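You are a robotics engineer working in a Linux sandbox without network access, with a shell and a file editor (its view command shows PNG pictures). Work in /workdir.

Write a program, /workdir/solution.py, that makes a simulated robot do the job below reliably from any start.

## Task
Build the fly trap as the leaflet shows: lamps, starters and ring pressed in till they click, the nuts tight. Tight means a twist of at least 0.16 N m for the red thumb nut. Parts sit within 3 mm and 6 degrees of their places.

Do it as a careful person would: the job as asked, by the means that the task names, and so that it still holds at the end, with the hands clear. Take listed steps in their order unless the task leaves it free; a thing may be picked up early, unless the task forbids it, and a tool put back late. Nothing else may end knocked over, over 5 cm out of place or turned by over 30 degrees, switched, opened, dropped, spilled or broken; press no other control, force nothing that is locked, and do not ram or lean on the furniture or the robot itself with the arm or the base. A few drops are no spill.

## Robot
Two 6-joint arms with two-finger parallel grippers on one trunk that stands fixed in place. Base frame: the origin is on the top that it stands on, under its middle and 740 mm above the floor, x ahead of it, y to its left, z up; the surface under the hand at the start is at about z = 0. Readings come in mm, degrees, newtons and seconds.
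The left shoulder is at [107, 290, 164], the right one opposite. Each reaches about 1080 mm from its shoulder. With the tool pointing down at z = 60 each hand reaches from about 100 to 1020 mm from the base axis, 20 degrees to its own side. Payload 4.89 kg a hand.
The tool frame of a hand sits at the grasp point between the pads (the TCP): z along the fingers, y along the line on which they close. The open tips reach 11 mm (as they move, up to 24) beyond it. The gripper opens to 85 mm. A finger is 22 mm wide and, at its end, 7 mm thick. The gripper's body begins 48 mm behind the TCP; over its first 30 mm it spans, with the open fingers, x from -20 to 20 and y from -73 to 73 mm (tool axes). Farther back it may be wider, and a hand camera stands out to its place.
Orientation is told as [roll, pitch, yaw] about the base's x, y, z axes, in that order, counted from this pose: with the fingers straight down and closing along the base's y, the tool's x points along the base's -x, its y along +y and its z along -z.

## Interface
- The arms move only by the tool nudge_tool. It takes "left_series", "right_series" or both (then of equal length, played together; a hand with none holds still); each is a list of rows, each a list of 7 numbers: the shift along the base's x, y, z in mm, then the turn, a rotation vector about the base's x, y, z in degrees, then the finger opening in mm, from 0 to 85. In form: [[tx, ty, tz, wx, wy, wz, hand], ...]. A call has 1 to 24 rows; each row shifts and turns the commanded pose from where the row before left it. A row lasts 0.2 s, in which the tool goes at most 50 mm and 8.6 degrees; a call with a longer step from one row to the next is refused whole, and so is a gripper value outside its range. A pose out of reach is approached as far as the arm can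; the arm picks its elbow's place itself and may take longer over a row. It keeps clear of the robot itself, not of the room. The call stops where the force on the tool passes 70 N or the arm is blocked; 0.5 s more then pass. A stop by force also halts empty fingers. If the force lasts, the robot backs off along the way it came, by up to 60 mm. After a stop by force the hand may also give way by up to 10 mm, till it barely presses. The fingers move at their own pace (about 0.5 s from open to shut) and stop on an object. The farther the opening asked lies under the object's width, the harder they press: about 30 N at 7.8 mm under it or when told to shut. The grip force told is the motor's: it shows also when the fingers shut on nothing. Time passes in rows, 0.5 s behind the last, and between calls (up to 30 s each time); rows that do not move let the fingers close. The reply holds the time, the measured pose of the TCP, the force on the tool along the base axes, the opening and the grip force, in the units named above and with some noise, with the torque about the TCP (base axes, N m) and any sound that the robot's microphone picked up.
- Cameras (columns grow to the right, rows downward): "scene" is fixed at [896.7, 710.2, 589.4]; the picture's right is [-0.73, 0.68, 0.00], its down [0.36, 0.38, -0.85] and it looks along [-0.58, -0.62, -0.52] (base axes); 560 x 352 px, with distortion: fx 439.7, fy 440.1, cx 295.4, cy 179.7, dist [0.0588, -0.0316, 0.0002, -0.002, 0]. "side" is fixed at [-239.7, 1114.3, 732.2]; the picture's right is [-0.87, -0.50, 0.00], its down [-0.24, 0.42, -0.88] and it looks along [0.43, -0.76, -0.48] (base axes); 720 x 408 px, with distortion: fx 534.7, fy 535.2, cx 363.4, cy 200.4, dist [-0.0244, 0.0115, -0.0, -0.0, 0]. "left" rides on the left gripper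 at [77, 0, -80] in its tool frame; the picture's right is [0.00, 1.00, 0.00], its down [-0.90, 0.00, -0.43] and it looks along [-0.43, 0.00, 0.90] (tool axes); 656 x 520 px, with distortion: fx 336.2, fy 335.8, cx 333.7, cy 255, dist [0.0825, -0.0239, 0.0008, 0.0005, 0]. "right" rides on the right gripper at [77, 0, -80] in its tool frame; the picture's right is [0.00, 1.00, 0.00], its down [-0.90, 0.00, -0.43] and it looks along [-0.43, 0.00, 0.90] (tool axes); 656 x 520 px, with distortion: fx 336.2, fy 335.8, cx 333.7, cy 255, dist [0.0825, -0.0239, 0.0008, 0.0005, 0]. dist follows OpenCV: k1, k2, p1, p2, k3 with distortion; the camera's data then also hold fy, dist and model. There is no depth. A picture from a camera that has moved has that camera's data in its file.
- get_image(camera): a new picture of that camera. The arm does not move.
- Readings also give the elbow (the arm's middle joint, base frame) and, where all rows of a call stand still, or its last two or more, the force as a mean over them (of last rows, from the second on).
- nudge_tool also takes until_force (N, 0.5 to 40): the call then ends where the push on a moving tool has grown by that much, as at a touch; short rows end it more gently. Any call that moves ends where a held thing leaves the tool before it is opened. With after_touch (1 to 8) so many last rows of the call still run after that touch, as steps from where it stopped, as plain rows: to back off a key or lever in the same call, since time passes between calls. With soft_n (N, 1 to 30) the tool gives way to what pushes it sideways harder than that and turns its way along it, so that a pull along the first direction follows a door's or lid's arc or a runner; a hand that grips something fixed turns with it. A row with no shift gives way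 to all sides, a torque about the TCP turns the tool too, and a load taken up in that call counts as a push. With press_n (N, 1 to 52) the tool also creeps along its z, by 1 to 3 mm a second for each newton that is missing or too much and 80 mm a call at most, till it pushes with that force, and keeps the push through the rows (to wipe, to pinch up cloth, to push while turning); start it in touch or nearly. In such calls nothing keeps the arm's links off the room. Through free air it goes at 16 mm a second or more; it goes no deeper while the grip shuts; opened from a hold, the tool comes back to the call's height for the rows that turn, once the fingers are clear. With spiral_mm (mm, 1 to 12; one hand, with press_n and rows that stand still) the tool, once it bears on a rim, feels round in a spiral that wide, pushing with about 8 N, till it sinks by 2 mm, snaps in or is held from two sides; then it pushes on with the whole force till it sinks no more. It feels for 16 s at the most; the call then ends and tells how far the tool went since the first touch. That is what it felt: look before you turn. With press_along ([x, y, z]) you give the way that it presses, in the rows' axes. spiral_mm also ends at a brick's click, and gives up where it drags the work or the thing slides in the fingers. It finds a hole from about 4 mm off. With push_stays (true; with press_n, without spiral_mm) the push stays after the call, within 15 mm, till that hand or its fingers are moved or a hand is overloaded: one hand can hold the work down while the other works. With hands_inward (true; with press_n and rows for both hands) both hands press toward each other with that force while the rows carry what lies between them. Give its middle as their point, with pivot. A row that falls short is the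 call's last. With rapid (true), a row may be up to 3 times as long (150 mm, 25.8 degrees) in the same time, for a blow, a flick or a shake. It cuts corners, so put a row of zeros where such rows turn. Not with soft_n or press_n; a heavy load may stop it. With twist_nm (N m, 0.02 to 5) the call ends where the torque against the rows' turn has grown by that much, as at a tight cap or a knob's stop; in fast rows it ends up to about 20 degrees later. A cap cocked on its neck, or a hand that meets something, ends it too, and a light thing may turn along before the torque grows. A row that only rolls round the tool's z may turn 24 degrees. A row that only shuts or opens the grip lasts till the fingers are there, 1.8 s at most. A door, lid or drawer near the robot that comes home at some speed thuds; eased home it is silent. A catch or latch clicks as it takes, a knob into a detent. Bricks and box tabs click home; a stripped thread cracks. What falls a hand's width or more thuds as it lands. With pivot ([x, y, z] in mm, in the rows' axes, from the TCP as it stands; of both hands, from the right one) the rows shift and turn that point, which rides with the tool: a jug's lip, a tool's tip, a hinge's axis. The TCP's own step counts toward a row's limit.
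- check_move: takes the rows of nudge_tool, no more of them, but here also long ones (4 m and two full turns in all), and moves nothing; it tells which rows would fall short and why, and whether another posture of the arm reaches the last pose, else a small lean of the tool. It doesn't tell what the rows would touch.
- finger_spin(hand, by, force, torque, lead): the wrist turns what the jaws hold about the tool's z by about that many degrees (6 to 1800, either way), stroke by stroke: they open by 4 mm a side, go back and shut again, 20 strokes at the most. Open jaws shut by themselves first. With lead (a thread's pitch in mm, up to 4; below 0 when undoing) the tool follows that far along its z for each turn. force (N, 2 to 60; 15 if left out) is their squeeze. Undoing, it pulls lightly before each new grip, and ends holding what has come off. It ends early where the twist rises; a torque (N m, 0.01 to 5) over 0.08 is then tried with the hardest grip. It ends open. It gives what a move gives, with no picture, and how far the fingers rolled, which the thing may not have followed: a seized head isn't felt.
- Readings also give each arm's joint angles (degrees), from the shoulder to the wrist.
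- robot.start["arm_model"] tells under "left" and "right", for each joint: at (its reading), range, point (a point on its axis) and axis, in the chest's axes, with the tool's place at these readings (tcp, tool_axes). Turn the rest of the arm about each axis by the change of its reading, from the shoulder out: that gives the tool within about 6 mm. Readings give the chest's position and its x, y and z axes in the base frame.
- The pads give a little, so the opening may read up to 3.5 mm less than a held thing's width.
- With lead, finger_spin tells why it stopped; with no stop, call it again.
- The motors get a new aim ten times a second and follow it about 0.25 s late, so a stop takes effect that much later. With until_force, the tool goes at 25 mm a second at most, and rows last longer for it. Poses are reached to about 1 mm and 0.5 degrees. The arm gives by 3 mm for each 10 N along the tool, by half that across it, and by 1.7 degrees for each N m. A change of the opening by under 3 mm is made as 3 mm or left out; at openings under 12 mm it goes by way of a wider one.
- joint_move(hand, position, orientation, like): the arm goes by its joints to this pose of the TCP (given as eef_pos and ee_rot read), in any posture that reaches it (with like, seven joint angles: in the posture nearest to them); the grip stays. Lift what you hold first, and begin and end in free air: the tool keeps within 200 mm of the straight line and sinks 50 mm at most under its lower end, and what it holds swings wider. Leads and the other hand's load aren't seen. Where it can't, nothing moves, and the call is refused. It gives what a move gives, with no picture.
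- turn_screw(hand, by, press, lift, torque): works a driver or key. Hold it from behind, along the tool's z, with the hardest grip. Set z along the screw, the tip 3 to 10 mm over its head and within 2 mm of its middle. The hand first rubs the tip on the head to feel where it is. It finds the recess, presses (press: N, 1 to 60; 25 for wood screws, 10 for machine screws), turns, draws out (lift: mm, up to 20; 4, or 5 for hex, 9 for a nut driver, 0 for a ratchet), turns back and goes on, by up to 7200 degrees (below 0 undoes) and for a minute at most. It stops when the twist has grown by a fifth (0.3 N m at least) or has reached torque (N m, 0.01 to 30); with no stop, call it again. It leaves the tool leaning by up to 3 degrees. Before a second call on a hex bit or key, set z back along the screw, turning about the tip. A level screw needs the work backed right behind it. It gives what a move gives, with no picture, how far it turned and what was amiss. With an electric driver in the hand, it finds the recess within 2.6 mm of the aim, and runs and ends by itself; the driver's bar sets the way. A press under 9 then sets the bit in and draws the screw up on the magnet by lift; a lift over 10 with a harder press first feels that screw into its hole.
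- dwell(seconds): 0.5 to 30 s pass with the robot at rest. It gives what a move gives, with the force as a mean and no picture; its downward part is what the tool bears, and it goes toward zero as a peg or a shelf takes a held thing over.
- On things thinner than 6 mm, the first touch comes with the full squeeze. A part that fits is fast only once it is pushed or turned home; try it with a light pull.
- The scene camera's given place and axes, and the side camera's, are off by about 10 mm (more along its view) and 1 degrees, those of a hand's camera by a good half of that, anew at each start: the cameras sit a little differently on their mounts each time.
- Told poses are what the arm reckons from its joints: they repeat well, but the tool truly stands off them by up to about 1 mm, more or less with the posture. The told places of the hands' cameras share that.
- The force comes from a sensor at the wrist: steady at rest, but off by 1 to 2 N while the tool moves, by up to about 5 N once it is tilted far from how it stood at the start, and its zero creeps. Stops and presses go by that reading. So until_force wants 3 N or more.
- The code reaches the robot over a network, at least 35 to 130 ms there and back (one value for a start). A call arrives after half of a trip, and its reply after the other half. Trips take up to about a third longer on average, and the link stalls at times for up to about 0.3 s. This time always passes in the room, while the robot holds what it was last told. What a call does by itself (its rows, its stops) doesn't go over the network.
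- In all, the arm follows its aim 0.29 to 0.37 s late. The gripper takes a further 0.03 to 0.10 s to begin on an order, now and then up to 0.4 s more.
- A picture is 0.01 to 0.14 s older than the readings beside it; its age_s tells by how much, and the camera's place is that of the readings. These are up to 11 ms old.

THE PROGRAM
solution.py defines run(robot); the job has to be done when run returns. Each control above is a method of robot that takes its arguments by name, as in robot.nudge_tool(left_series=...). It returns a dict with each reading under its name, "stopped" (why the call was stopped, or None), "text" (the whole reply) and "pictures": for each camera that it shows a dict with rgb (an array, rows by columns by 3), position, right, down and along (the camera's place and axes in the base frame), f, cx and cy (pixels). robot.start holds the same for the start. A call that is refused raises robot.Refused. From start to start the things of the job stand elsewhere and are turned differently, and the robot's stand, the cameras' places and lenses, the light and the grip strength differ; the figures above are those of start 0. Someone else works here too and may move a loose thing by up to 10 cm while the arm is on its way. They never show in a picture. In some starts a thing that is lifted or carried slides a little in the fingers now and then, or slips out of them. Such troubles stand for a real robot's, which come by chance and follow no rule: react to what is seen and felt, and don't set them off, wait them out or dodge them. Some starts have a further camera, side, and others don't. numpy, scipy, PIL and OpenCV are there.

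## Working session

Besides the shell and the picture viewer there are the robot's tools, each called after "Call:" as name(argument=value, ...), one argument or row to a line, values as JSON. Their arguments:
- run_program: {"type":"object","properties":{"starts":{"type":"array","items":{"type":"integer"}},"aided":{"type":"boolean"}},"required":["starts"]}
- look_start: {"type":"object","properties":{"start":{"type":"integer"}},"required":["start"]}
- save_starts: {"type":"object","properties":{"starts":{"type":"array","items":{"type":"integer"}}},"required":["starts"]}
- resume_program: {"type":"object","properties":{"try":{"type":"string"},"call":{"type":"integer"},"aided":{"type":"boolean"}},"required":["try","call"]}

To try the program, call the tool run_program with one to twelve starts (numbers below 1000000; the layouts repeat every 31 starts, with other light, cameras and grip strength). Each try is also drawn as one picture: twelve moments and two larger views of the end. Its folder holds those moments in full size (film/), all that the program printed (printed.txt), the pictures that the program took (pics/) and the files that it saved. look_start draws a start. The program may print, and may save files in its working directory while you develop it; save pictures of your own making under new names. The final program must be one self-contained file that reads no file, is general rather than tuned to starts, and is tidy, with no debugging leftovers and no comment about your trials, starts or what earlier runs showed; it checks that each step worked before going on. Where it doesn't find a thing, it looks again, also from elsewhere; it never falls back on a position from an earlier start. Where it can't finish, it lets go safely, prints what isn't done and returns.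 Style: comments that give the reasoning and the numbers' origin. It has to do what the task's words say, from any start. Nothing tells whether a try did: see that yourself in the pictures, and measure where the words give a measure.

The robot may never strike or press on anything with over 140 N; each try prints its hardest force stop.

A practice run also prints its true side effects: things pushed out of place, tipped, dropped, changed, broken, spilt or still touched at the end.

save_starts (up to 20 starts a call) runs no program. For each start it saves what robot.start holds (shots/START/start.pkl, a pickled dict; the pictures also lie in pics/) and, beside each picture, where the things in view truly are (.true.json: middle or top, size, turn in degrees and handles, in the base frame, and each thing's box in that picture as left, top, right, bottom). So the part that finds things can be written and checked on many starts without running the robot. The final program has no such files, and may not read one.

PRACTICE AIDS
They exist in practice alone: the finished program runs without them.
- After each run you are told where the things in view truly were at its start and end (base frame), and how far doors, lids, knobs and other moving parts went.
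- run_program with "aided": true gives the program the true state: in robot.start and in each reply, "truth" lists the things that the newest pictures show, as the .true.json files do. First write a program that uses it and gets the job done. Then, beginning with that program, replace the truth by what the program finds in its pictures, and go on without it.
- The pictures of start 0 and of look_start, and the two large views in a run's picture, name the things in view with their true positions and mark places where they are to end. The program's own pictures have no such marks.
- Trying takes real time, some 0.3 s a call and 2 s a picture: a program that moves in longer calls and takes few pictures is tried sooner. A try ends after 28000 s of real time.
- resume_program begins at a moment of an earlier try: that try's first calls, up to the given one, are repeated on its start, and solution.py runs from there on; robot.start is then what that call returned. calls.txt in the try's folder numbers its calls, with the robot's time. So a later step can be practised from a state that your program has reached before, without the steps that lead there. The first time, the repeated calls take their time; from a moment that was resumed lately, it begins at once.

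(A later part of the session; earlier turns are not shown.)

```bash
cd /workdir && cat src/i_holds.py src/j_picking.py src/k_watching.py src/l_seating.py
```

```text
# ----------------------------------------------------------------------------
# Ways to hold the parts
# ----------------------------------------------------------------------------
class Hold:
    """The pads pinch `width` mm at the point `at` of a part, closing along `across` and coming from `coming`.
    The fingertips go `depth` mm past that point. `pose` is the tool's pose in the part's frame."""

    def __init__(self, at, coming, across, width, depth, play=7.0, cost=0.0):
        self.at, self.width, self.depth, self.cost = np.array(at, float), width, depth, cost
        self.opening = min(85.0, max(13.0, width + 2 * play))    # under 12 mm the fingers swing wide first
        ahead, across = -unit(np.array(coming, float)), unit(np.array(across, float))
        axes = np.column_stack([np.cross(across, ahead), across, ahead])
        self.pose = frame(self.at, axes) @ shift(z=depth - tip_reach(width))


def holds_around(at, upward, across, width, depth, leans, cost=0.0, plays=(7.0, 3.0), room=None):
    """Holds from `upward`, leaning about the closing line by each angle, with the camera on either side.
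    Where the table lies `room` mm under the pinch, the tips stay 2 mm above it."""
    holds = []
    for lean, side, play in itertools.product(leans, (1, -1), plays):
        coming = apply(turn(*(lean * np.array(across, float))), upward)
        # A leaning finger dips its corner, 8 mm off its middle, lower than its tip.
        reach = depth if room is None else min(depth, (room - 2 - 8 * abs(math.sin(math.radians(lean))))
                                               / math.cos(math.radians(lean)))
        holds.append(Hold(at, coming, side * np.array(across), width, reach, play,
                          cost + abs(lean) / 12 + (play < plays[0]) * 2.5))
    return holds


LEANS = (0, -12, 12, -25, 25, -38, 38)


def holds_from_above(kind):
    """Holds on a part that stands as it will in the trap."""
    if kind == "tray":
        return holds_around((-54.5, 0, 11), Z, Y, 14, 8, (-10, 0, -22, -35), room=11)
    if kind == "roof":
        return holds_around((0, 0, 15), Z, X, 44, 8, LEANS[:5], room=11)
    if kind == "card":
        return holds_around((0, 0, 93), Z, X, 3, 13, (0, -12, 12), plays=(6.0,))
    if kind.endswith("grille"):
        return holds_around((0, 0, 99), Z, X, 4, 13, (0, -12, 12), plays=(6.0,))
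    if kind == "post":
        return [hold for across in (X, Y) for hold in holds_around((0, 0, 97), Z, across, 20, 15, (0, -12, 12))]
    if kind == "lamp":
        return holds_around((0, 0, 78), Z, X, 12, 18, (0,))
    if kind == "ring":
        return holds_around((0, 0, 34), Z, X, 6.6, 13, (0,))
    if kind == "starter":
        return holds_around((0, 0, 27), Z, X, 21, 10, (0,))
    return [hold for angle in range(0, 180, 30)
            for hold in holds_around((0, 0, 8), Z, apply(turn(z=angle), X), 23.5, 6, LEANS, room=8)]


# Where the first hand takes a part that lies on its side, leaving its top end free: (height on the axis, width).
LOW_PINCHES = {"lamp": [(18.5, 36), (40, 26.8)], "starter": [(3, 21)], "ring": [(2, 10)], "post": [(40, 20)],
               "nut": [(7.5, 23.5)]}


def is_upright(thing):
    return thing.pose[2, 2] > 0.95


def holds_from_the_side(thing, pinches):
    """Holds on a part that lies on its side, from whichever side is up."""
    upward = thing.pose[2, :3] * [1, 1, 0]
    if thing.kind in ("lamp", "ring"):
        upward = X * np.sign(upward[0])
    across = unit(np.cross(Z, upward))
    return [hold for rank, (height, width) in enumerate(pinches)
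            for hold in holds_around((0, 0, height), thing.pose[2, :3], across, width, 9, LEANS, cost=rank,
                                     room=apply(thing.pose, (0, 0, height))[2])]


def turned_alike(kind):
    """The turns about its own axis that leave a part the same."""
    step = {"tray": 360, "post": 90, "nut": 30, "starter": 30}.get(kind, 180)
    return [turn(z=angle) for angle in range(0, 360, step)]
# ----------------------------------------------------------------------------
# Picking up, and passing from hand to hand
# ----------------------------------------------------------------------------
STAND_OFF = 60.0    # mm back from a grasp, where the hand takes its last look


def empty_hand(opening):
    return finger_boxes(opening) + hand_boxes(opening)


def backed(tool, distance):
    return tool @ shift(z=-distance)


def plan_pick(shop, thing, holds, suits):
    """The cheapest (arm, hold) that is free to take the thing and `suits` what follows, or None."""
    options = []
    for arm in shop.arms:
        # The holds themselves keep the tips off the table, so it is lowered out of the reckoning here.
        space = shop.space(arm, [thing], other_gives_way=True, top=-5.0)
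        for hold in holds:
            tool = thing.pose @ hold.pose
            posture = Posture.reaching(arm.sign, tool)
            gap = space.gap(posture, empty_hand(hold.opening), 6)
            if gap > 1.0:
                stretch = abs(posture.joints[2] - 100) / 25 + max(0, abs(posture.joints[5]) - 110) / 20
                options.append((hold.cost + stretch + (6 - gap), len(options), arm, hold, space))
    for _, _, arm, hold, space in sorted(options):
        tool, hand = thing.pose @ hold.pose, empty_hand(hold.opening)
        way = straight(tool, backed(tool, STAND_OFF), 12) + straight(tool, shift(z=30) @ tool, 15)
        postures = [Posture.reaching(arm.sign, pose) for pose in way]
        if (all(space.gap(posture, hand, 2) > 1.0 for posture in postures)
                and any(shop.parkings(arm, postures[::2], hand)) and suits(arm, hold)):
            return arm, hold
    return None


def look_again(shop, thing, shot):
    """Corrects a resting thing's pose from a close shot; tells whether it is still about there."""
    before = thing.pose
    fit = fit_resting(thing, [shot], shop.blinds([thing]), 5, 6)
    if fit.count >= 12 and fit.share > 0.5:
        return True
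    thing.pose = before
    return False


def grasp(shop, arm, thing, hold):
    """From the stand-off pose: goes in, shuts the fingers, and checks that they stopped on the part."""
    tool = thing.pose @ hold.pose
    arm.glide(backed(tool, 28))
    if arm.feel(tool, 6, 4) and effort(arm.tool, tool) > 3:
        arm.glide(backed(tool, STAND_OFF))
        raise Trouble(f"the fingers met something on their way to the {thing.kind}")
    arm.open_to(0)
    # The pads give, so the opening reads up to 3.5 mm under the width.
    if not max(0.4, hold.width - 4.5) < arm.opening < hold.width + 2:
        arm.open_to(hold.opening)
        arm.glide(backed(tool, STAND_OFF))
        raise Trouble(f"the fingers did not close on the {thing.kind}")
    arm.held, arm.grip, arm.hold = thing, squared(inv(arm.tool) @ thing.pose, hold), hold


def pick(shop, thing, holds_for, suits):
    """Takes the thing up and returns the arm that has it."""
    for _ in range(4):
        plan = plan_pick(shop, thing, holds_for(thing), suits)
        if not plan:
            raise NoWay(f"no hand can get at the {thing.kind}")
        arm, hold = plan
        tool = thing.pose @ hold.pose
        arm.asked = hold.opening
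        shop.travel(arm, backed(tool, STAND_OFF), then=[tool])
        if not look_again(shop, thing, arm.look()):
            raise Trouble(f"the {thing.kind} is not where it was")
        if effort(tool, thing.pose @ hold.pose) < 25:
            grasp(shop, arm, thing, hold)
            arm.glide(shift(z=30) @ arm.tool, 6)
            return arm
    raise Trouble(f"the {thing.kind} does not stay put")


def plan_handover(shop, giver, thing, grip, width):
    """(giver's tool, taker's hold) for a meeting in mid-air with both hands leaning in like a V, or None."""
    taker, boxes = giver.other, shop.boxes([thing])
    giving = empty_hand(width + 14)
    best, best_gap = None, 2.5
    for hold in holds_from_above(thing.kind)[::2]:
        if thing.kind == "starter":    # round, so the taker's fingers can always cross the giver's
            hold = Hold(hold.at, Z, np.cross(inv(grip)[:3, 1], Z) * hold.pose[0, 1], hold.width, hold.depth)
        relative = grip @ hold.pose
        taking = empty_hand(hold.opening)
        apart = taking.at(relative).gap(giving, 12)
        if apart <= best_gap:
            continue
        # The V's frame: z halves the angle between the hands, y points from the right one to the left.
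        up = -unit(Z + relative[:3, 2])
        side = giver.sign * unit(relative[:3, 2] - Z)
        vee = frame(apply(grip, hold.at), np.column_stack([np.cross(side, up), side, up]))
        for (x, z), yaw, roll, pitch in itertools.product(((300, 270), (400, 300), (230, 250)), (0, 25, -25),
                                                          (0, 15, -15), (0, 25, -25)):
            tool = shift(x, 0, z) @ turn(z=yaw) @ turn(x=roll) @ turn(y=pitch) @ inv(vee)
            given = Posture.reaching(giver.sign, tool)
            way = straight(tool @ relative, backed(tool @ relative, STAND_OFF), 30)
            taken = Posture.reaching(taker.sign, way[0])
            if not (given and taken and Posture.reaching(giver.sign, backed(tool, STAND_OFF))):
                continue
            if (Space(boxes, taken).gap(given, giving) > 15
                    and Space(boxes, given, Boxes()).least_gap(taker.sign, way, taking) > 15
                    and giving.at(tool).gap_to_balls(taken.balls()) > 15):
                best, best_gap = (tool, hold), apart
                break
    return best


def squared(grip, hold):
    """The grip without what the pads don't allow: the part can only slide and turn along their faces."""
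    meant = inv(hold.pose)
    pinch = apply(meant, hold.at)
    slide = (apply(grip, hold.at) - pinch) * [1, 0, 1]
    return frame(slide) @ moved_about(pinch, [0, 0, 0, *(rotation_between(meant, grip) * Y)]) @ meant


def fit_held(arm, shots, blinds, reach, angle):
    """Fits the part in the fingers, which may have slid by `reach` mm or turned by `angle` degrees."""
    grip = squared(arm.grip, arm.hold)
    pinch = apply(grip, arm.hold.at)
    jobs = [(shot, arm.held.shape, lambda v, seen=inv(shot.eye) @ arm.tool: seen @ moved_about(pinch, v) @ grip,
             (shot.robot.grown(1.0) + blinds).at(inv(shot.eye))) for shot in shots]
    fit = Fit(jobs, (reach / 2, 0.2, reach / 2, 0.05, angle / 3, 0.15),
              {0: (reach, reach / 8), 2: (reach, reach / 8), 4: (angle, angle / 6)})
    fit.grip = moved_about(pinch, fit.values) @ grip
    return fit


def hand_over(shop, giver):
    """The other hand takes the part by its top end; returns that arm."""
    thing, taker = giver.held, giver.other
    plan = plan_handover(shop, giver, thing, giver.grip, giver.hold.width)
    if not plan:
        raise NoWay(f"the hands can't meet to pass the {thing.kind}")
    tool, hold = plan
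    if taker.tool[2, 3] < 330:    # down there it would be shut in under the giver
        shop.park(taker)
    shop.travel(giver, tool)
    taker.asked = hold.opening
    if not shop.go(taker, Posture.reaching(taker.sign, backed(thing.pose @ hold.pose, 40))):
        raise NoWay(f"no way to the {thing.kind} in the other hand")
    # The two arms disagree by a millimetre or two, so the taker goes by its own eye.
    seen = Thing(thing.kind, thing.pose)
    fit = fit_resting(seen, [taker.look()], Boxes(), 4, 0, (3, 3, 3, 2, 2, 2))
    if fit.share < 0.4:
        raise Trouble(f"the {thing.kind} does not sit in the hand as it should")
    opening = giver.hold.opening
    giver.held, thing.pose = None, seen.pose
    grasp(shop, taker, thing, hold)
    giver.open_to(opening)
    giver.glide(backed(giver.tool, STAND_OFF), 12)
    return taker
# ----------------------------------------------------------------------------
# Lining a held part up with its place. A hand's own camera judges depth poorly, so the idle arm looks on from
# the side. Each camera sees the part and the trap in one picture, which cancels the arms' own errors.
# ----------------------------------------------------------------------------
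def post_watcher(shop, arm, points, tools, along=None):
    """Brings the idle arm to where it sees these points from the side, clear of the working arm at all these
    tool poses. It looks along the fingers' closing line if it can. Tells whether it got there."""
    watcher, target = arm.other, np.mean(points, axis=0)
    along = heading(arm.tool[:3, 1]) if along is None else along
    postures = [Posture.reaching(arm.sign, tool) for tool in tools]
    spaces = [Space(shop.boxes(), posture, arm.body(arm.hold.opening)) for posture in postures if posture]
    blinds = shop.blinds([arm.held]).grown(-0.5) + empty_hand(arm.opening).at(arm.tool) + arm.posture.boxes()
    options = []
    for azimuth, tilt, distance in itertools.product(range(0, 360, 15), (65, 55, 45, 35), (230, 280, 340, 420)):
        eye = eye_on(target, azimuth, tilt, distance)
        hidden = blinds.hide(eye[:3, 3], points).any(0).mean()
        cost = 8 * hidden + (abs(wrap(azimuth - along, 180)) / 35) ** 2 + (65 - tilt) / 20 + distance / 70
        options += [(cost + dip / 60, len(options), eye @ turn(x=dip)) for dip in (0, 18)]
    tries = 0
    for _, _, eye in sorted(options, key=lambda option: option[:2]):
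        posture = Posture.reaching(watcher.sign, watcher.tool_for_eye(eye))
        if all(space.gap(posture, empty_hand(85), 18) > TRAVEL_GAP for space in spaces):
            watcher.asked = 85.0
            if shop.go(watcher, posture):
                return True
            tries += 1
            if tries > 4:
                break
    return False


def fit_trap(shop, shot, anchor, reach=4.0):
    """The anchor's pose as this shot has it. Posts and roof, once built in, help to tie the base down."""
    marks = [anchor] + [thing for thing in shop.things if thing.kind in ("post", "roof") and thing.on_base is not None
                        and anchor is shop.base]
    pivot, seen = anchor.middle(), inv(shot.eye)
    jobs = [(shot, mark.shape, lambda v, pose=mark.pose: seen @ moved_about(pivot, v) @ pose,
             (shot.robot.grown(1.5) + shop.blinds([mark]).grown(-0.3)).at(seen)) for mark in marks]
    sweep = {0: (reach, reach / 8), 1: (reach, reach / 8), 5: (reach / 4, reach / 16)}
    fit = Fit(jobs, (reach, reach, 1.0, 0.2, 0.2, reach / 4), sweep)
    fit.moved = moved_about(pivot, fit.values)
    return fit


def move_trap(shop, moved):
    for thing in shop.things:
        if thing is shop.base or thing.on_base is not None:
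            thing.pose = moved @ thing.pose


def sight(shop, arm, watched, anchor):
    """Shots from the working hand and the watcher, brought into one frame by what both show of the trap."""
    shots = [arm.look()] + ([arm.other.look()] if watched else [])
    own = fit_trap(shop, shots[0], anchor)
    if own.share > 0.5 and own.count > 40:
        move_trap(shop, own.moved)
    for shot in shots[1:]:
        fit = fit_trap(shop, shot, anchor)
        if fit.share > 0.5:
            shot.eye, shot.robot = inv(fit.moved) @ shot.eye, shot.robot
    return shots


def line_up(shop, arm, place, watched, anchor):
    """Measures the part in the hand and moves it to `place` on the anchor, until a look finds little to correct."""
    for _ in range(4):
        shots = sight(shop, arm, watched, anchor)
        fit = fit_held(arm, shots, shop.blinds([arm.held]), 4, 4)
        if fit.share < 0.45:
            raise Trouble(f"the {arm.held.kind} does not sit in the hand as it should")
        arm.grip = fit.grip
        goal = anchor.pose @ place @ inv(arm.grip)
        off = effort(arm.tool, goal)
        arm.glide(goal, 8)
        if off < 7:
            return
# ----------------------------------------------------------------------------
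# Putting a part in its place
# ----------------------------------------------------------------------------
POST_FOOT = DECK - 4
ROOF_LEVEL = POST_FOOT + 112


class Seat:
    """A part's place in the base's frame. It comes in against `away`, and first meets the trap `entry` mm out."""

    def __init__(self, kind, pose, entry, away=Z, clicks=False):
        self.kind, self.pose, self.entry, self.away, self.clicks = kind, pose, entry, away, clicks

    def out(self, distance):
        """The shift from the place to this far out. The tray rides in the middle of its 3 mm of headroom."""
        return frame(self.away * distance + Z * (1.5 if self.kind == "tray" else 0))


# In the leaflet's order.
SEATS = ([Seat("tray", shift(-31, 0, 6), 79, away=-X)]
         + [Seat("lamp", shift(SOCKET_X, y, DECK - 10), 10, clicks=True) for y in (LAMP_Y, -LAMP_Y)]
         + [Seat("starter", shift(SOCKET_X, y, DECK - 8), 8, clicks=True) for y in (STARTER_Y, -STARTER_Y)]
         + [Seat("card", shift(SLOT_X, 0, DECK - 12), 12)]
         + [Seat("post", shift(x, y, POST_FOOT), ROD_TOP - POST_FOOT) for x, y in RODS]
         + [Seat("wide grille", shift(x, 0, DECK), ROOF_LEVEL - DECK) for x in (53, -53)]
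         + [Seat("narrow grille", shift(0, y, DECK) @ turn(z=90), ROOF_LEVEL - DECK) for y in (93, -93)]
         + [Seat("roof", shift(z=ROOF_LEVEL), ROD_TOP - ROOF_LEVEL)]
         + [Seat("nut", shift(x, y, ROOF_LEVEL + 4), ROD_TOP - ROOF_LEVEL - 4) for x, y in RODS]
         + [Seat("ring", shift(z=ROOF_LEVEL + 23 - 13.8), 13.8, clicks=True)])


def ways_in(shop, arm, thing, seat, grip, opening):
    """The seat's pose in each of its alike turns that this grip can bring the part to, best first."""
    space, blinds = shop.space(arm, [thing], other_gives_way=True), shop.blinds([thing])
    ways = []
    for place in (seat.pose @ alike for alike in turned_alike(seat.kind)):
        poses = [shop.base.pose @ seat.out(out) @ place for out in np.linspace(0, seat.entry + 25, 6)]
        tools = [pose @ inv(grip) for pose in poses]
        gap = space.least_gap(arm.sign, tools, empty_hand(opening), 4)
        if gap > 1:
            hidden = blinds.hide((tools[-2] @ MOUNT)[:3, 3], thing.shape.boxes.at(poses[-2]).corners()).any(0).mean()
            roll = abs(Posture.reaching(arm.sign, tools[0]).joints[5])
            ways.append((3 * hidden + roll / 100 - gap / 2, len(ways), place))
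    return [place for _, _, place in sorted(ways)]


def hover(shop, arm, seat):
    """Carries the part to just outside its place, lined up; returns that place and whether the other arm watches."""
    thing = arm.held
    places = ways_in(shop, arm, thing, seat, arm.grip, arm.hold.opening)
    if not places:
        raise NoWay(f"the {thing.kind} can't be put in as it is held")
    place = places[0]

    def tool_at(out, lift=0.0):
        return shop.base.pose @ shift(z=lift) @ seat.out(out) @ place @ inv(arm.grip)

    # The first stop is far enough out for a part that has slid in the fingers on the way.
    far = (seat.entry + 10, 20) if thing.kind == "tray" else (seat.entry + 22, 0)
    shop.travel(arm, tool_at(*far), then=[tool_at(0)])
    near = shop.base.pose @ seat.out(seat.entry + 4) @ place
    watched = post_watcher(shop, arm, thing.shape.boxes.at(near).corners(), [arm.tool, tool_at(seat.entry), tool_at(0)])
    if thing.kind == "tray":
        line_up(shop, arm, seat.out(seat.entry + 10) @ place, watched, shop.base)
    else:
        line_up(shop, arm, seat.out(seat.entry + 4) @ place, watched, shop.base)
    return place, watched


def still_out(shop, arm, seat):
    """How far the held part has yet to go."""
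    return (apply(inv(shop.base.pose), arm.held.pose[:3, 3]) - seat.pose[:3, 3]) @ seat.away


def advance(shop, arm, seat, to, force, pace):
    """Goes straight on from where the tool is until the part is `to` mm out; tells whether it met something."""
    way = shop.base.pose[:3, :3] @ seat.away * (to - still_out(shop, arm, seat))
    return still_out(shop, arm, seat) > to + 0.3 and arm.feel(frame(way) @ arm.aim, force, pace)


def tap_offsets(seat, count):
    """Sideways offsets that wind outward from nothing like a sunflower's seeds, to 2 mm at the 25th.
    A panel is tried across its slot with each end on its own; the roof is also turned a little."""
    a, b = 0.4 * math.sqrt(count) * np.array([math.cos(2.4 * count), math.sin(2.4 * count)])
    third = 0.25 * math.sqrt(count) * math.sin(1.7 * count)
    reach = norm(SHAPES[seat.kind].boxes.halves[0, :2])
    if seat.kind == "tray":
        return shift(0, a, third / 2)
    if seat.kind == "card" or seat.kind.endswith("grille"):
        return shift(a, third) @ turn(z=math.degrees(0.7 * b / reach))
    return shift(a, b) @ turn(z=math.degrees(third / max(reach, 40)))


def slide_home(shop, arm, seat, place, end=0.0):
    """Slides the part in until it bears at `end`. Where it catches before that, it is lifted and tapped down a
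    little to one side. Taps of under 4 N neither push the light base about nor turn a panel in the fingers."""
    middle, aside, deepest, misses = seat.pose, seat.pose, math.inf, 0
    while misses < 22:
        # A stop comes 0.3 s late, so the tool creeps wherever it may meet something.
        inside = still_out(shop, arm, seat) < seat.entry - 1.2
        force = 3.5 + (min(misses, 3) + 6 * seat.clicks) * inside
        _ = (advance(shop, arm, seat, seat.entry - 6 if seat.entry > 16 else end - 5, force, 0.7)
             or advance(shop, arm, seat, end + 7, force + 2, 4) or advance(shop, arm, seat, end - 5, force + 2, 1))
        caught = still_out(shop, arm, seat)
        if caught < end + (2.8 if seat.clicks else 1.5):    # the catches bear 1.5 mm before they snap
            return
        if caught < deepest - 2:
            middle, deepest, misses = aside, caught, 0
        aside = middle @ tap_offsets(seat, misses)
        misses += 1
        arm.glide(shop.base.pose @ seat.out(caught + 1.5) @ aside @ inv(seat.pose) @ place @ inv(arm.grip), 4)
    raise Trouble(f"the {seat.kind} does not go in")


def press_home(shop, arm, seat):
    """The catches snap at 14 to 20 N. The arm gives by 1 mm for each 3 N, so it aims well past the place."""
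    for force in (24, 32, 40):
        if "snap" in arm.sounds:
            return
        advance(shop, arm, seat, -4 - force / 2.5, force, 1)
    if "snap" not in arm.sounds:
        raise Trouble(f"the {seat.kind} did not click")


def let_go(arm, back=50.0):
    arm.open_to(arm.hold.opening)
    arm.held = None
    arm.glide(backed(arm.tool, back), 10)


def check_seated(shop, arm, thing, place, watched):
    """Looks whether the part, now free of the hand, sits in its place."""
    shots = sight(shop, arm, watched, shop.base)
    thing.pose = meant = shop.base.pose @ place
    fit = fit_resting(thing, shots, shop.blinds([thing]).grown(-0.3), sigma=(3, 3, 3, 1.5, 1.5, 3))
    off = step_between(meant, thing.pose)
    if fit.share < 0.4 or norm(off[:3]) > 2.5 or norm(off[3:]) > 4:
        raise Trouble(f"the {thing.kind} does not sit in its place")
    thing.pose, thing.on_base = meant, place


def put_in(shop, arm, seat):
    thing = arm.held
    place, watched = hover(shop, arm, seat)
    arm.sounds = ""
    slide_home(shop, arm, seat, place)
    if seat.clicks:
        press_home(shop, arm, seat)
    let_go(arm)
    check_seated(shop, arm, thing, place, watched)


def label_up(shop, starter):
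    """A starter's outline is the same either way up; its top end is the one with the white print."""
    for end, outward in ((36, 1), (0, -1)):
        facing = heading(-outward * starter.pose[:3, 2])
        spots = np.vstack([circle(radius, end, count=round(10 * radius)) for radius in np.arange(0.5, 8, 0.5)])
        shot = close_look(shop, apply(starter.pose, spots[::40]), [facing, facing + 25, facing - 25], (50, 40, 30),
                          (190, 240, 300), [starter])
        if shot:
            if not look_again(shop, starter, shot):
                raise Trouble("the starter is not where it was")
            colours = shot.colours(shot.project(apply(starter.pose, spots))[None])[0]
            # Red over green is about 0.4 on the bare green, and 0.75 on the print.
            paleness = colours[:, 0] / np.maximum(colours[:, 1], 0.02)
            if (np.percentile(paleness, 97) - np.median(paleness) > 0.12) != (end > 0):
                starter.pose = starter.pose @ shift(z=36) @ turn(y=180)
            return
    raise NoWay("neither end of the starter can be seen")


def fetch(shop, thing, seat):
    """Gets the part into a hand the way it has to go in; returns that arm."""
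    def goes_in(arm, hold):
        return ways_in(shop, arm, thing, seat, inv(hold.pose), hold.opening)

    def passes(arm, hold):
        return plan_handover(shop, arm, thing, inv(hold.pose), hold.width)

    if thing.kind == "starter":
        label_up(shop, thing)
    if is_upright(thing):
        return pick(shop, thing, lambda part: holds_from_above(part.kind), goes_in)
    return hand_over(shop, pick(shop, thing, lambda part: holds_from_the_side(part, LOW_PINCHES[part.kind]), passes))
```

```bash
cd /workdir && cat dev/hook.py dev/dv.py dev/x5.py dev/x6.py dev/args.py dev/x1.py dev/build.py; sed -n 1,30p dev/x3.py
```

```text
# ---- development hook (not part of the final program) ----
import pickle as _pk, time as _tm, traceback as _tb, os as _os
np.set_printoptions(precision=2,suppress=True,linewidth=170)
class Rec:
    """Wraps the robot: counts calls and records replies."""
    def __init__(s,robot,n=0):
        s._r=robot; s.start=robot.start; s.Refused=robot.Refused; s.n=n; s.t=robot.start['time']; s.f=open('calls.pkl','wb'); s.last={k:v for k,v in robot.start.items() if k not in ('pictures','truth')}
        _pk.dump(('start',{}, {k:v for k,v in robot.start.items() if k!='pictures'}),s.f)
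    def __getattr__(s,name):
        if name.startswith('__'): raise AttributeError(name)
        fn=getattr(s._r,name)
        def call(**kw):
            s.n+=1
            r=fn(**kw); s.t=r.get('time',s.t); q=dict(r)
            if r.get('pictures'):
                q['pictures']={c:{k:v for k,v in p.items() if k!='rgb'} for c,p in r['pictures'].items()}
                for c,p in r['pictures'].items(): cv2.imwrite(f'c{s.n:04d}_{c}.png',p['rgb'][...,::-1])
            if 'left_eef_pos' in q: s.last={k:v for k,v in q.items() if k not in ('pictures','truth')}
            _pk.dump((name,kw,q),s.f); s.f.flush()
            return r
        return call
    def __getstate__(s): return {}
REC=None
def log(*a):
    print(f'[{REC.n} {REC.t:.0f}s]',*a,flush=True)
_LOG=None
def log(*a):
    global _LOG
    _LOG=_LOG or open('log.txt','w')
    print(f'[{REC.n} {REC.t:.0f}s c{_tm.process_time():.0f}]',*a,file=_LOG,flush=True)
_look=Arm.look
SHOTS=[]
def _look2(self):
    s=_look(self); s.n=REC.n
    SHOTS.append((REC.n,self.name,s.tool,s.opening,s.robot.middles,s.robot.halves,s.robot.axes))
    _pk.dump(SHOTS,open('shots.pkl','wb')); return s
Arm.look=_look2
_fit=Fit.__init__
def _fit2(self,jobs,sigma,sweep=None,start=None):
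    _fit(self,jobs,sigma,sweep,start)
    if VERBOSE: log('   fit',[getattr(j[0],'n',None) for j in jobs],np.array(self.shares),self.count,self.values)
VERBOSE=True
Fit.__init__=_fit2
def save_state(shop,name):
    for a in shop.arms: a.robot=None
    st=dict(n=REC.n,reply=REC.last,wall=shop.wall,things=[{k:v for k,v in t.__dict__.items() if k!='shape'} for t in shop.things],
            arms=[dict(fix=a.camera_fix,asked=a.asked,grip=a.grip,held=shop.things.index(a.held) if a.held else None,hold=getattr(a,'hold',None).__dict__ if a.held else None) for a in shop.arms])
    for a in shop.arms: a.robot=REC
    _pk.dump(st,open(f'state_{name}.pkl','wb')); log('STATE',name,REC.n)
def load_state(robot,path):
    global REC
    st=_pk.load(open('/workdir/runs/'+path,'rb')); REC=Rec(robot,st['n']); shop=Workshop(REC); shop.wall=st['wall']; shop.unseen=Boxes()
    for d in st['things']:
        t=Thing(d['kind'],d['pose']); t.__dict__.update(d); shop.things.append(t)
    shop.base=shop.things[0]
    for a,d in zip(shop.arms,st['arms']):
        a.camera_fix,a.asked,a.grip=d['fix'],d['asked'],d['grip']
        if d['held'] is not None: a.held=shop.things[d['held']]; a.hold=Hold.__new__(Hold); a.hold.__dict__.update(d['hold'])
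    return shop
def _overlay(fit):
    ims={}
    for t in fit.trace(2.0):
        s=t.shot; at,w=t.edges(1.3); k=id(s)
        if k not in ims: ims[k]=cv2.resize(np.clip(s.rgb**0.7*130,0,255).astype(np.uint8)[...,::-1],None,fx=1.5,fy=1.5,interpolation=cv2.INTER_CUBIC)
        for p,o,ww in zip(t.start,at,w):
            q=((p+0.5)*1.5-0.5)*8; cv2.circle(ims[k],(int(q[0]),int(q[1])),7,(0,255,0) if abs(o)<1 and ww>0.25 else (0,0,255),-1,cv2.LINE_AA,3)
    return np.hstack(list(ims.values()))
import sys as _sys
def _fit2(self,jobs,sigma,sweep=None,start=None):
    _fit(self,jobs,sigma,sweep,start)
    f=_sys._getframe(1); who=f.f_code.co_name; up=f.f_back.f_code.co_name
    if up=='find' or who=='calibrate' or not VERBOSE: return
    log('   ',who,'<',up,sorted({getattr(j[0],'n',0) for j in jobs}),np.array(self.shares),self.count,self.values[:6],'+-',self.doubt[:6])
    if self.count: cv2.imwrite(f'f{REC.n:04d}_{who}_{getattr(jobs[0][0],"n",0)}.jpg',_overlay(self))
Fit.__init__=_fit2
_call=Arm.call
_SKIP=('time','left_','right_','chest','left joints','right joints','head pan','stops so far')
def _call2(self,control,**kw):
    r=_call(self,control,**kw)
    extra=[l for l in r['text'].split('\n') if l and not l.startswith(_SKIP)]
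    extra=[l.replace("the force on the tool changed by as much as was asked; the commanded pose now lies on the row's line, as far along as the tool got",'touch') for l in extra]
    extra=[l[:70] for l in extra]
    if extra and not (len(extra)==1 and extra[0].endswith('touch')): log('  >',self.name,control,extra)
    return r
Arm.call=_call2
def rel(shop,arm):
    p=inv(shop.base.pose)@arm.tool@arm.grip
    return np.r_[p[:3,3],Rotation.from_matrix(p[:3,:3]).as_rotvec(degrees=True)]
def guarded(fn):
    def run(robot):
        try: fn(robot)
        except Exception: log(_tb.format_exc()[-700:])
    return run
def of(shop,kind): return [t for t in shop.things if t.kind==kind and t.on_base is None]
def F(shop,arm): return shop.base.pose[:3,:3].T@arm.force
def say(shop,arm,tag=''): log(tag,rel(shop,arm),'F',F(shop,arm),'T',arm.torque,'op',arm.opening)
def probe(shop,arm,way,force=3,pace=0.5,back=True,tag='probe'):
    start=arm.aim; d=shop.base.pose[:3,:3]@np.array(way,float)
    hit=arm.feel(frame(d)@arm.aim,force,pace); arm.nudge(np.zeros((3,6))); say(shop,arm,f'{tag} {way} hit={hit}')
    if back: arm.glide(start,4)
    return hit
def truth(cam,*names):
    r=REC.get_image(camera=cam.name if hasattr(cam,'name') else cam)
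    for t in r.get('truth',[]):
        if any(n in t['name'] for n in names): log('   TRUE',[v for k,v in t.items() if 'box' not in k])
def traced(name,after=None):
    fn=globals()[name]
    def wrapper(*a,**k):
        r=fn(*a,**k)
        if after: after(r,*a)
        return r
    globals()[name]=wrapper
traced('advance',lambda r,shop,arm,seat,to,force,pace: r is not False and r is not np.False_ and log(f'   stop on way to {to:.0f}: out {still_out(shop,arm,seat):.1f}',rel(shop,arm),'F',F(shop,arm)))
traced('hover',lambda r,shop,arm,seat: log('  hover',arm.name,'watched',r[1],rel(shop,arm)))
traced('pick',lambda arm,shop,thing,*a: log('  picked',arm.name,arm.opening,'cost',round(arm.hold.cost,1),'F',arm.force))
# loads the solution's modules into one namespace + debug helpers
import glob,pickle,json,os,sys
import numpy as np
np.set_printoptions(precision=2,suppress=True,linewidth=170)
for _f in sorted(glob.glob('/workdir/src/*.py')): exec(compile(open(_f).read(),_f,'exec'))
def _told(p):
    return frame(p['position'],Rotation.from_matrix(np.stack([p['right'],p['down'],p['along']],1)).as_matrix())
def _tool(r,h): return frame(r[h+'_eef_pos'],Rotation.from_euler('xyz',r[h+'_ee_rot'],degrees=True).as_matrix()@np.diag([-1.,1,-1]))
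def loadshot(f,fix=np.zeros(6)):
    r=pickle.load(open(f,'rb')); h,p=list(r['pictures'].items())[0]
    M=shift(77,0,-80)@turn(y=-25.5)@turn(z=90); tool=frame(r[h+'_eef_pos'],_told(p)[:3,:3]@M[:3,:3].T)
    s=Shot(p,tool@M@displaced(fix),tool,r[h+'_opening']); s.told=tool@M; s.side=h; return s
def orth(s,pose,ur,vr,k=6,grid=10,gain=110):
    U,V=np.meshgrid(np.arange(ur[0],ur[1],1/k),np.arange(vr[0],vr[1],1/k))
    im=np.clip(s.colours(s.project(apply(pose,np.stack([U,V,0*U],-1))))*gain,0,255).astype(np.uint8)[...,::-1].copy(); ov=im.copy()
    for a in np.arange(np.ceil(ur[0]/grid)*grid,ur[1],grid):
        x=int(round((a-ur[0])*k)); cv2.line(ov,(x,0),(x,im.shape[0]),(0,255,255),1)
        for m in (im,ov): cv2.putText(m,'%g'%a,(x+1,10),0,0.35,(0,255,0))
    for a in np.arange(np.ceil(vr[0]/grid)*grid,vr[1],grid):
        y=int(round((a-vr[0])*k)); cv2.line(ov,(0,y),(im.shape[1],y),(0,255,255),1)
        for m in (im,ov): cv2.putText(m,'%g'%a,(1,y-1),0,0.35,(0,255,0))
    return cv2.addWeighted(im,0.7,ov,0.3,0)
def overlay(fit,k=0,zoom=3,crop=True,pad=25):
    t=fit.trace(2.0)[k]; at,w=t.edges(1.3); s=t.shot
    im=np.clip(s.rgb*110,0,255).astype(np.uint8)[...,::-1]
    a=np.zeros(2,int); b=np.array([s.width,s.height])
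    if crop and len(t.start): a=np.maximum(t.start.min(0)-pad,0).astype(int); b=np.minimum(t.start.max(0)+pad,b).astype(int)
    im=cv2.resize(im[a[1]:b[1],a[0]:b[0]],None,fx=zoom,fy=zoom,interpolation=cv2.INTER_CUBIC)
    for p,o,ww in zip(t.start,at,w):
        q=((p-a+0.5)*zoom-0.5)*8
        cv2.circle(im,(int(q[0]),int(q[1])),8,(0,255,0) if abs(o)<1 and ww>0.25 else (0,0,255),-1,cv2.LINE_AA,3)
    return im
def sheet(ims,out,W=1600):
    x=y=h=0; P=[]
    for im in ims:
        if x+im.shape[1]>W and x: x=0;y+=h;h=0
        P.append((x,y)); x+=im.shape[1]+2; h=max(h,im.shape[0]+2)
    M=np.zeros((y+h,max(p[0]+i.shape[1] for p,i in zip(P,ims)),3),np.uint8)
    for (x,y),im in zip(P,ims): M[y:y+im.shape[0],x:x+im.shape[1]]=im
    cv2.imwrite(out,M)
def calls(run):
    f=open(f'{run}/calls.pkl','rb'); out=[]
    while True:
        try: out.append(pickle.load(f))
        except EOFError: return out
def picture(run,n,C=None):
    C=C or calls(run); h,p=list(C[n][2]['pictures'].items())[0]; p=dict(p)
    p['rgb']=cv2.imread(f'{run}/c{n:04d}_{h}.png')[...,::-1].copy(); return h,p
def survey_shots(run):
    C=calls(run); out=[]
    for n,h,tool,op,m,hv,ax in pickle.load(open(f'{run}/shots.pkl','rb')):
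        s=Shot(picture(run,n,C)[1],tool@MOUNT,tool,op); s.robot=Boxes(m,hv,ax); s.side=h; s.n=n; out.append(s)
    return out
def calibrated(run):
    S=survey_shots(run); fx=pickle.load(open(f'{run}/fix.pkl','rb'))
    for s in S: s.eye=s.tool@MOUNT@displaced(fx[s.side])
    return S,fx
class Fake:
    """Kinematics-only robot for planning offline."""
    class Refused(Exception): pass
    def __init__(s,reply):
        s.start=dict(reply); s.start['text']=''; s.rows=0
    def nudge_tool(s,**kw):
        r=s.start
        for h,sg in (('left',1),('right',-1)):
            if h+'_series' in kw:
                t=_tool(r,h)
                for row in kw[h+'_series']: t=stepped(t,np.array(row[:6])); s.rows+=1
                p=Posture.reaching(sg,t)
                r[h+'_eef_pos']=t[:3,3]; r[h+'_ee_rot']=Rotation.from_matrix((t@DOWN)[:3,:3]).as_euler('xyz',degrees=True)
                if p: r[h+'_joint angles']=np.insert(p.joints,2,0)
                r[h+'_opening']=max(row[6],getattr(s,h+'_width',0))
        r['stopped']=None
        return r
def offline(run,name,n=None):
    st=pickle.load(open(f'/workdir/runs/{run}/state_{name}.pkl','rb'))
    if 'reply' in st and n is None: reply=st['reply']
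    else:
        C=calls(f'/workdir/runs/{run}'); reply=[c[2] for c in C[:n] if 'left_eef_pos' in c[2]][-1]
    shop=Workshop(Fake(reply)); shop.wall=st['wall']; shop.unseen=Boxes()
    for d in st['things']:
        t=Thing(d['kind'],d['pose']); t.__dict__.update(d); shop.things.append(t)
    shop.base=shop.things[0]
    for a,d in zip(shop.arms,st['arms']):
        a.camera_fix,a.asked,a.grip=d['fix'],d['asked'],d['grip']
        if d['held'] is not None: a.held=shop.things[d['held']]; a.hold=Hold.__new__(Hold); a.hold.__dict__.update(d['hold'])
    return shop
@guarded
def run(robot):
    shop=load_state(robot,FROM)
    for k,seat in list(enumerate(SEATS))[FIRST:LAST]:
        log('SEAT',k,seat.kind)
        try:
            arm=next((a for a in shop.arms if a.held),None) or fetch(shop,of(shop,seat.kind)[0],seat)
            save_state(shop,f'held{k}')
            put_in(shop,arm,seat)
        except Trouble:
            save_state(shop,'trouble'); raise
        truth(arm,seat.kind.split()[-1]); save_state(shop,f'done{k}')
def spin(shop,arm,**kw):
    r=arm.call('finger_spin',hand=arm.name,**kw); arm.aim=arm.tool
    log('TEXT',[l for l in r['text'].split('\n') if not l.startswith(_SKIP)],{k:v for k,v in r.items() if not k.startswith(('left','right','chest','text','pictures','truth','time'))})
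    say(shop,arm,f'spin {kw} joints {arm.posture.joints[5]}')
@guarded
def run(robot):
    shop=load_state(robot,'018_start0/state_done14.pkl'); seat=SEATS[15]
    nut=[t for t in of(shop,'nut') if t.pose[1,3]<-400][0]
    arm=fetch(shop,nut,seat)
    place,w=hover(shop,arm,seat); save_state(shop,'nut_hover')
    probe(shop,arm,(0,0,-12),3.5,0.7,False)
    truth(arm.other,'nut')
    sides(shop,arm,2)
    probe(shop,arm,(0,0,-6),5,0.7,False)
    save_state(shop,'nut_on')
    spin(shop,arm,by=360,lead=1.0,force=15); truth(arm.other,'nut')
    spin(shop,arm,by=1800,lead=1.0,force=15,torque=0.25); truth(arm.other,'nut')
    spin(shop,arm,by=1800,lead=1.0,force=15,torque=0.25); truth(arm.other,'nut')
    spin(shop,arm,by=1800,lead=1.0,force=15,torque=0.25); truth(arm.other,'nut')
    save_state(shop,'nut_tight')
FROM,FIRST,LAST='017_start0/state_held10.pkl',10,15
def of(shop,kind): return [t for t in shop.things if t.kind==kind and t.on_base is None]
@guarded
def run(robot):
    global REC
    REC=Rec(robot); shop=Workshop(REC)
    survey(shop); save_state(shop,'survey')
    for t in shop.things: log(t.kind,t.middle(),round(heading(t.pose[:3,1])-90,1))
    B=shop.base.pose
    for az,tilt,d in ((0,62,200),(35,60,220)):
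        s=view(shop,shop.right,eye_on(apply(B,(-70,0,18)),az,tilt,d)); log('front',s and s.n)
    tray=of(shop,'tray')[0]
    def suits(arm,hold):
        return shop.space(arm,[tray,shop.base],True).least_gap(arm.sign,[B@shift(x,0,9)@hold.pose for x in (-120,-80,-30)],empty_hand(hold.opening))>2
    arm=pick(shop,tray,lambda t:holds_from_above('tray'),suits); log('picked',arm.name,arm.opening,arm.force,arm.torque)
    place=shift(-120,0,8.5)
    shop.travel(arm,B@place@inv(arm.grip))
    w=post_watcher(shop,arm,apply(B,[(-75,45,20),(-75,-45,20),(-150,45,20),(-150,-45,20)]),[arm.tool,B@shift(-30,0,9)@inv(arm.grip)]); log('watched',w)
    line_up(shop,arm,place,w,shop.base); log(rel(shop,arm))
    save_state(shop,'tray_hover')
#!/usr/bin/env python3
"""build.py [dev_main.py]  -> solution.py ; with an argument, the dev hook and that main are appended."""
import glob,sys
parts=[open(f).read().rstrip('\n') for f in sorted(glob.glob('/workdir/src/*.py'))]
if len(sys.argv)>1:
    parts+=[open('/workdir/dev/hook.py').read()]+[open(f).read() for f in sys.argv[1:]]
open('/workdir/solution.py','w').write('\n\n\n'.join(parts)+'\n')
compile(open('/workdir/solution.py').read(),'solution.py','exec')
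print('built',sum(p.count('\n') for p in parts),'lines')
def fetch(shop,thing,place):
    def fits(arm,grip,opening):
        return shop.space(arm,[thing],True).least_gap(arm.sign,[shop.base.pose@shift(z=z)@place@inv(grip) for z in (60,30,0)],empty_hand(opening),5)
    if is_upright(thing):
        arm=pick(shop,thing,lambda t:holds_from_above(t.kind),lambda a,h:True)
    else:
        arm=pick(shop,thing,lambda t:holds_from_the_side(t,LOW_PINCHES[t.kind]),lambda a,h:plan_handover(shop,a,thing,inv(h.pose),h.width))
        log('picked',arm.name,arm.opening,arm.hold.at,arm.hold.cost)
        arm=hand_over(shop,arm)
    log('has',arm.name,arm.opening)
    places=[place@t for t in turned_alike(thing.kind)]
    gaps=[fits(arm,inv(t)@arm.grip if False else arm.grip@inv(t),arm.hold.opening) for t in turned_alike(thing.kind)]
    log('gaps',np.array(gaps))
    best=max(range(len(gaps)),key=lambda k:min(gaps[k],4)-(abs(Posture.reaching(arm.sign,shop.base.pose@places[k]@inv(arm.grip)).joints[5])/100 if gaps[k]>0 else 0))
    return arm,places[best]
def hover(shop,arm,place,rise,pts,anchor=None):
    anchor=anchor or shop.base; B=anchor.pose
    low=B@place@inv(arm.grip); high=B@shift(z=rise)@place@inv(arm.grip)
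    shop.travel(arm,shift(z=12)@high,then=[low]); arm.glide(high,8)
    w=post_watcher(shop,arm,apply(B@place,pts),[high,low]); log('watched',w)
    line_up(shop,arm,shift(z=rise)@place,w,anchor); say(shop,arm,'lined')
    return w
def letgo(shop,arm):
    t=arm.held; t.on_base=inv(shop.base.pose)@t.pose
    arm.open_to(arm.hold.opening); arm.held=None; arm.glide(backed(arm.tool,50),10)
def curve(shop,arm,n,step=1.0,limit=40):
    for k in range(n):
        arm.sounds=''; arm.nudge([np.r_[0,0,-step,0,0,0]]+[np.zeros(6)]*2); say(shop,arm,'curve')
        if arm.force[2]>limit: break
def sides(shop,arm,d=3):
```

View /workdir/start0/pics/000_scene.png

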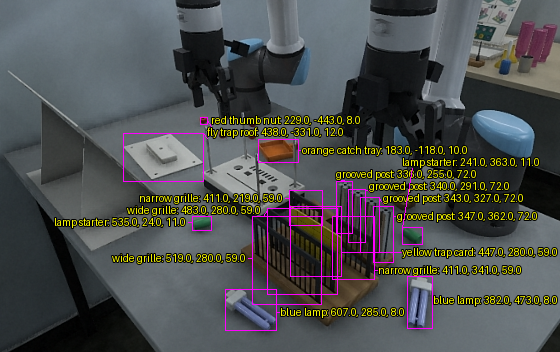

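```bash
cd /workdir && ls runs runs/018_start0 | head -80; cat runs/019_start0/log.txt; sed -n 30,50p dev/x3.py; tail -30 runs/018_start0/log.txt
```

```text
runs:
002_start0
003_start0
004_start0
005_start0
006_start0
006_start31
006_start62
006_start93
007_start0
007_start1
007_start10
007_start11
007_start2
007_start3
007_start4
007_start5
007_start6
007_start7
007_start8
007_start9
008_start11
008_start13
008_start2
008_start5
008_start7
008_start8
009_start0
010_start0
011_start0
012_start0
013_start0
014_start0
015_start0
016_start0
017_start0
018_start0
019_start0

runs/018_start0:
c0560_left.png
c0562_right.png
c0565_left.png
c0567_right.png
c0575_left.png
c0577_right.png
c0578_left.png
c0581_left.png
c0589_left.png
c0591_right.png
c0594_left.png
c0596_right.png
c0604_left.png
c0606_right.png
c0607_left.png
c0610_left.png
c0619_left.png
c0621_right.png
c0624_left.png
c0626_right.png
c0634_left.png
c0636_right.png
c0637_left.png
c0641_right.png
c0650_right.png
c0652_left.png
c0655_right.png
c0657_left.png
c0665_right.png
c0667_left.png
c0668_right.png
c0671_right.png
c0682_right.png
c0684_left.png
c0687_right.png
c0689_left.png
c0697_right.png
c0699_left.png
c0700_right.png
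calls.pkl
[700 1139s c1] Traceback (most recent call last):
  File "solution.py", line 1905, in run
    try: fn(robot)
         ~~^^^^^^^
  File "solution.py", line 1941, in run
    arm=fetch(shop,nut,seat)
  File "solution.py", line 1811, in fetch
    return pick(shop, thing, lambda part: holds_from_above(part.kind), goes_in)
  File "solution.py", line 1923, in wrapper
    r=fn(*a,**k)
  File "solution.py", line 1462, in pick
    shop.travel(arm, backed(tool, STAND_OFF), then=[tool])
    ~~~~~~~~~~~^^^^^^^^^^^^^^^^^^^^^^^^^^^^^^^^^^^^^^^^^^^
  File "solution.py", line 989, in travel
    raise NoWay(f"no way for the {arm.name} arm")
<run_path>.NoWay: no way for the left arm

def sides(shop,arm,d=3):
    for w in ((d,0,0),(-d,0,0),(0,d,0),(0,-d,0)): probe(shop,arm,w,3,0.4)
def whiteness(shot,pose,z):
    g=np.mgrid[-8:8.1:0.4,-8:8.1:0.4].reshape(2,-1).T; g=g[norm(g,axis=1)<8]
    c=shot.colours(shot.project(apply(pose,np.c_[g,np.full(len(g),z)]))[None])[0]
    r=c[:,0]/np.maximum(c[:,1],0.02)
    return np.percentile(r,[5,50,90,97]),np.median(c,0)
def spiral(shop,arm,press,mm,**kw):
    r=arm.call('nudge_tool',**{arm.name+'_series':[[0,0,0,0,0,0,arm.asked]]*2},press_n=press,spiral_mm=mm,**kw); arm.aim=arm.tool; say(shop,arm,'spiral')
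[657 1066s c8]     fit_trap < sight [655] [0.89 0.83 0.73 0.68 0.81] 622 [-0.14 -0.28 -0.15 -0.05  0.06  0.02] +- [0.06 0.07 0.2  0.07 0.07 0.04]
[657 1066s c9]     fit_trap < sight [657] [0.75 0.   0.63 0.   0.88] 297 [ 0.86  0.   -0.35  0.17  0.01 -0.52] +- [0.41 0.31 0.33 0.13 0.13 0.25]
[657 1066s c9]     fit_held < line_up [655, 657] [0.73 1.  ] 235 [-0.25 -0.06 -0.12  0.02 -0.03  0.03] +- [0.12 0.08 0.12 0.05 0.12 0.12]
[658 1068s c9]   hover right watched True [ -0.08 -92.53 157.14   0.12  -0.04 -90.18]
[661 1080s c9]    stop on way to -5: out 0.4 [  0.76 -92.39  45.45   0.12  -0.2  -89.68] F [0.8 0.5 0.4]
[667 1085s c9]     fit_trap < sight [665] [0.89 0.   0.9  1.   0.62] 614 [ 0.45  0.19 -0.02 -0.08 -0.04  0.01] +- [0.06 0.06 0.16 0.04 0.06 0.04]
[667 1085s c9]     fit_trap < sight [667] [0.56 0.   0.86 0.   0.73] 222 [ 0.38 -0.58 -0.78  0.07  0.   -0.41] +- [0.42 0.31 0.32 0.16 0.18 0.3 ]
[667 1085s c9]     fit_resting < check_seated [665, 667] [0.98 1.  ] 92 [-0.    0.43 -0.32  0.05 -0.17  0.25] +- [3.   0.16 0.94 0.17 0.39 0.17]
[668 1085s c9]    TRUE ['wide grille', [428.0, 0.0, 98.0], [172.0, 4.0, 106.0], -90.0, 0, [45.0, 151.0]]
[668 1085s c9]    TRUE ['narrow grille', [375.0, 93.0, 98.0], [92.0, 4.0, 106.0], 0.0, 0, [45.0, 151.0]]
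[668 1085s c9]    TRUE ['wide grille', [323.0, -1.0, 98.0], [172.0, 4.0, 106.0], -90.0, 0, [45.0, 151.0]]
[668 1085s c9]    TRUE ['narrow grille', [375.0, -92.0, 98.0], [92.0, 4.0, 106.0], -180.0, 0, [45.0, 151.0]]
[668 1085s c9] STATE done13 668
[668 1085s c9] SEAT 14 roof
[671 1091s c9]     fit_resting < look_again [671] [0.97] 328 [-0.4   0.68  0.73  0.03 -0.11 -0.05] +- [0.08 0.11 0.07 0.06 0.1  0.05]
[675 1098s c9]   picked right 44.0 cost 0.0 F [ 0.5  0.3 -2.5]
[675 1098s c9] STATE held14 675
[684 1120s c10]     fit_trap < sight [682] [0. 0. 0. 0. 0.] 0 [0. 0. 0. 0. 0. 0.] +- [4.  4.  1.  0.2 0.2 1. ]
[684 1120s c10]     fit_trap < sight [684] [0.83 0.   0.   0.85 0.51] 300 [ 0.03  0.06 -0.12  0.04 -0.05 -0.19] +- [0.16 0.12 0.2  0.1  0.12 0.12]
[684 1120s c11]     fit_held < line_up [682, 684] [0.88 0.73] 555 [ 0.03  0.02 -0.2  -0.03 -0.16 -0.06] +- [0.15 0.06 0.04 0.04 0.04 0.05]
[689 1124s c11]     fit_trap < sight [687] [0. 0. 0. 0. 0.] 0 [0. 0. 0. 0. 0. 0.] +- [4.  4.  1.  0.2 0.2 1. ]
[689 1124s c11]     fit_trap < sight [689] [0.71 0.   0.   0.81 0.45] 268 [ 0.16 -0.07 -0.18  0.   -0.05 -0.24] +- [0.16 0.11 0.23 0.11 0.13 0.13]
[689 1124s c11]     fit_held < line_up [687, 689] [0.9  0.67] 547 [-0.01  0.03 -0.03 -0.02 -0.03 -0.06] +- [0.15 0.06 0.05 0.04 0.05 0.05]
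[690 1125s c11]   hover right watched True [ -0.16   0.16 174.39  -0.2    0.44 179.79]
[693 1133s c11]    stop on way to -5: out 0.7 [ -0.27   0.33 153.69  -0.51  -0.34 179.9 ] F [ 1.01 -0.2  -2.1 ]
[699 1138s c11]     fit_trap < sight [697] [0.71 0.   0.   0.   0.  ] 51 [-0.01  0.12 -0.42  0.03 -0.02 -0.23] +- [0.32 0.25 0.47 0.17 0.19 0.07]
[699 1138s c12]     fit_trap < sight [699] [0.72 0.   0.   0.89 0.07] 187 [ 0.01 -0.34 -0.16  0.1  -0.09  0.15] +- [0.16 0.11 0.27 0.11 0.13 0.13]
[699 1138s c12]     fit_resting < check_seated [697, 699] [0.93 0.92] 680 [-0.05  0.34  0.65  0.12 -0.16  0.1 ] +- [0.06 0.15 0.08 0.05 0.06 0.05]
[700 1138s c12]    TRUE ['fly trap roof', [376.0, 0.0, 165.0], [224.0, 144.0, 23.0], 90.0, 0, [153.0, 176.0]]
[700 1138s c12] STATE done14 700
```

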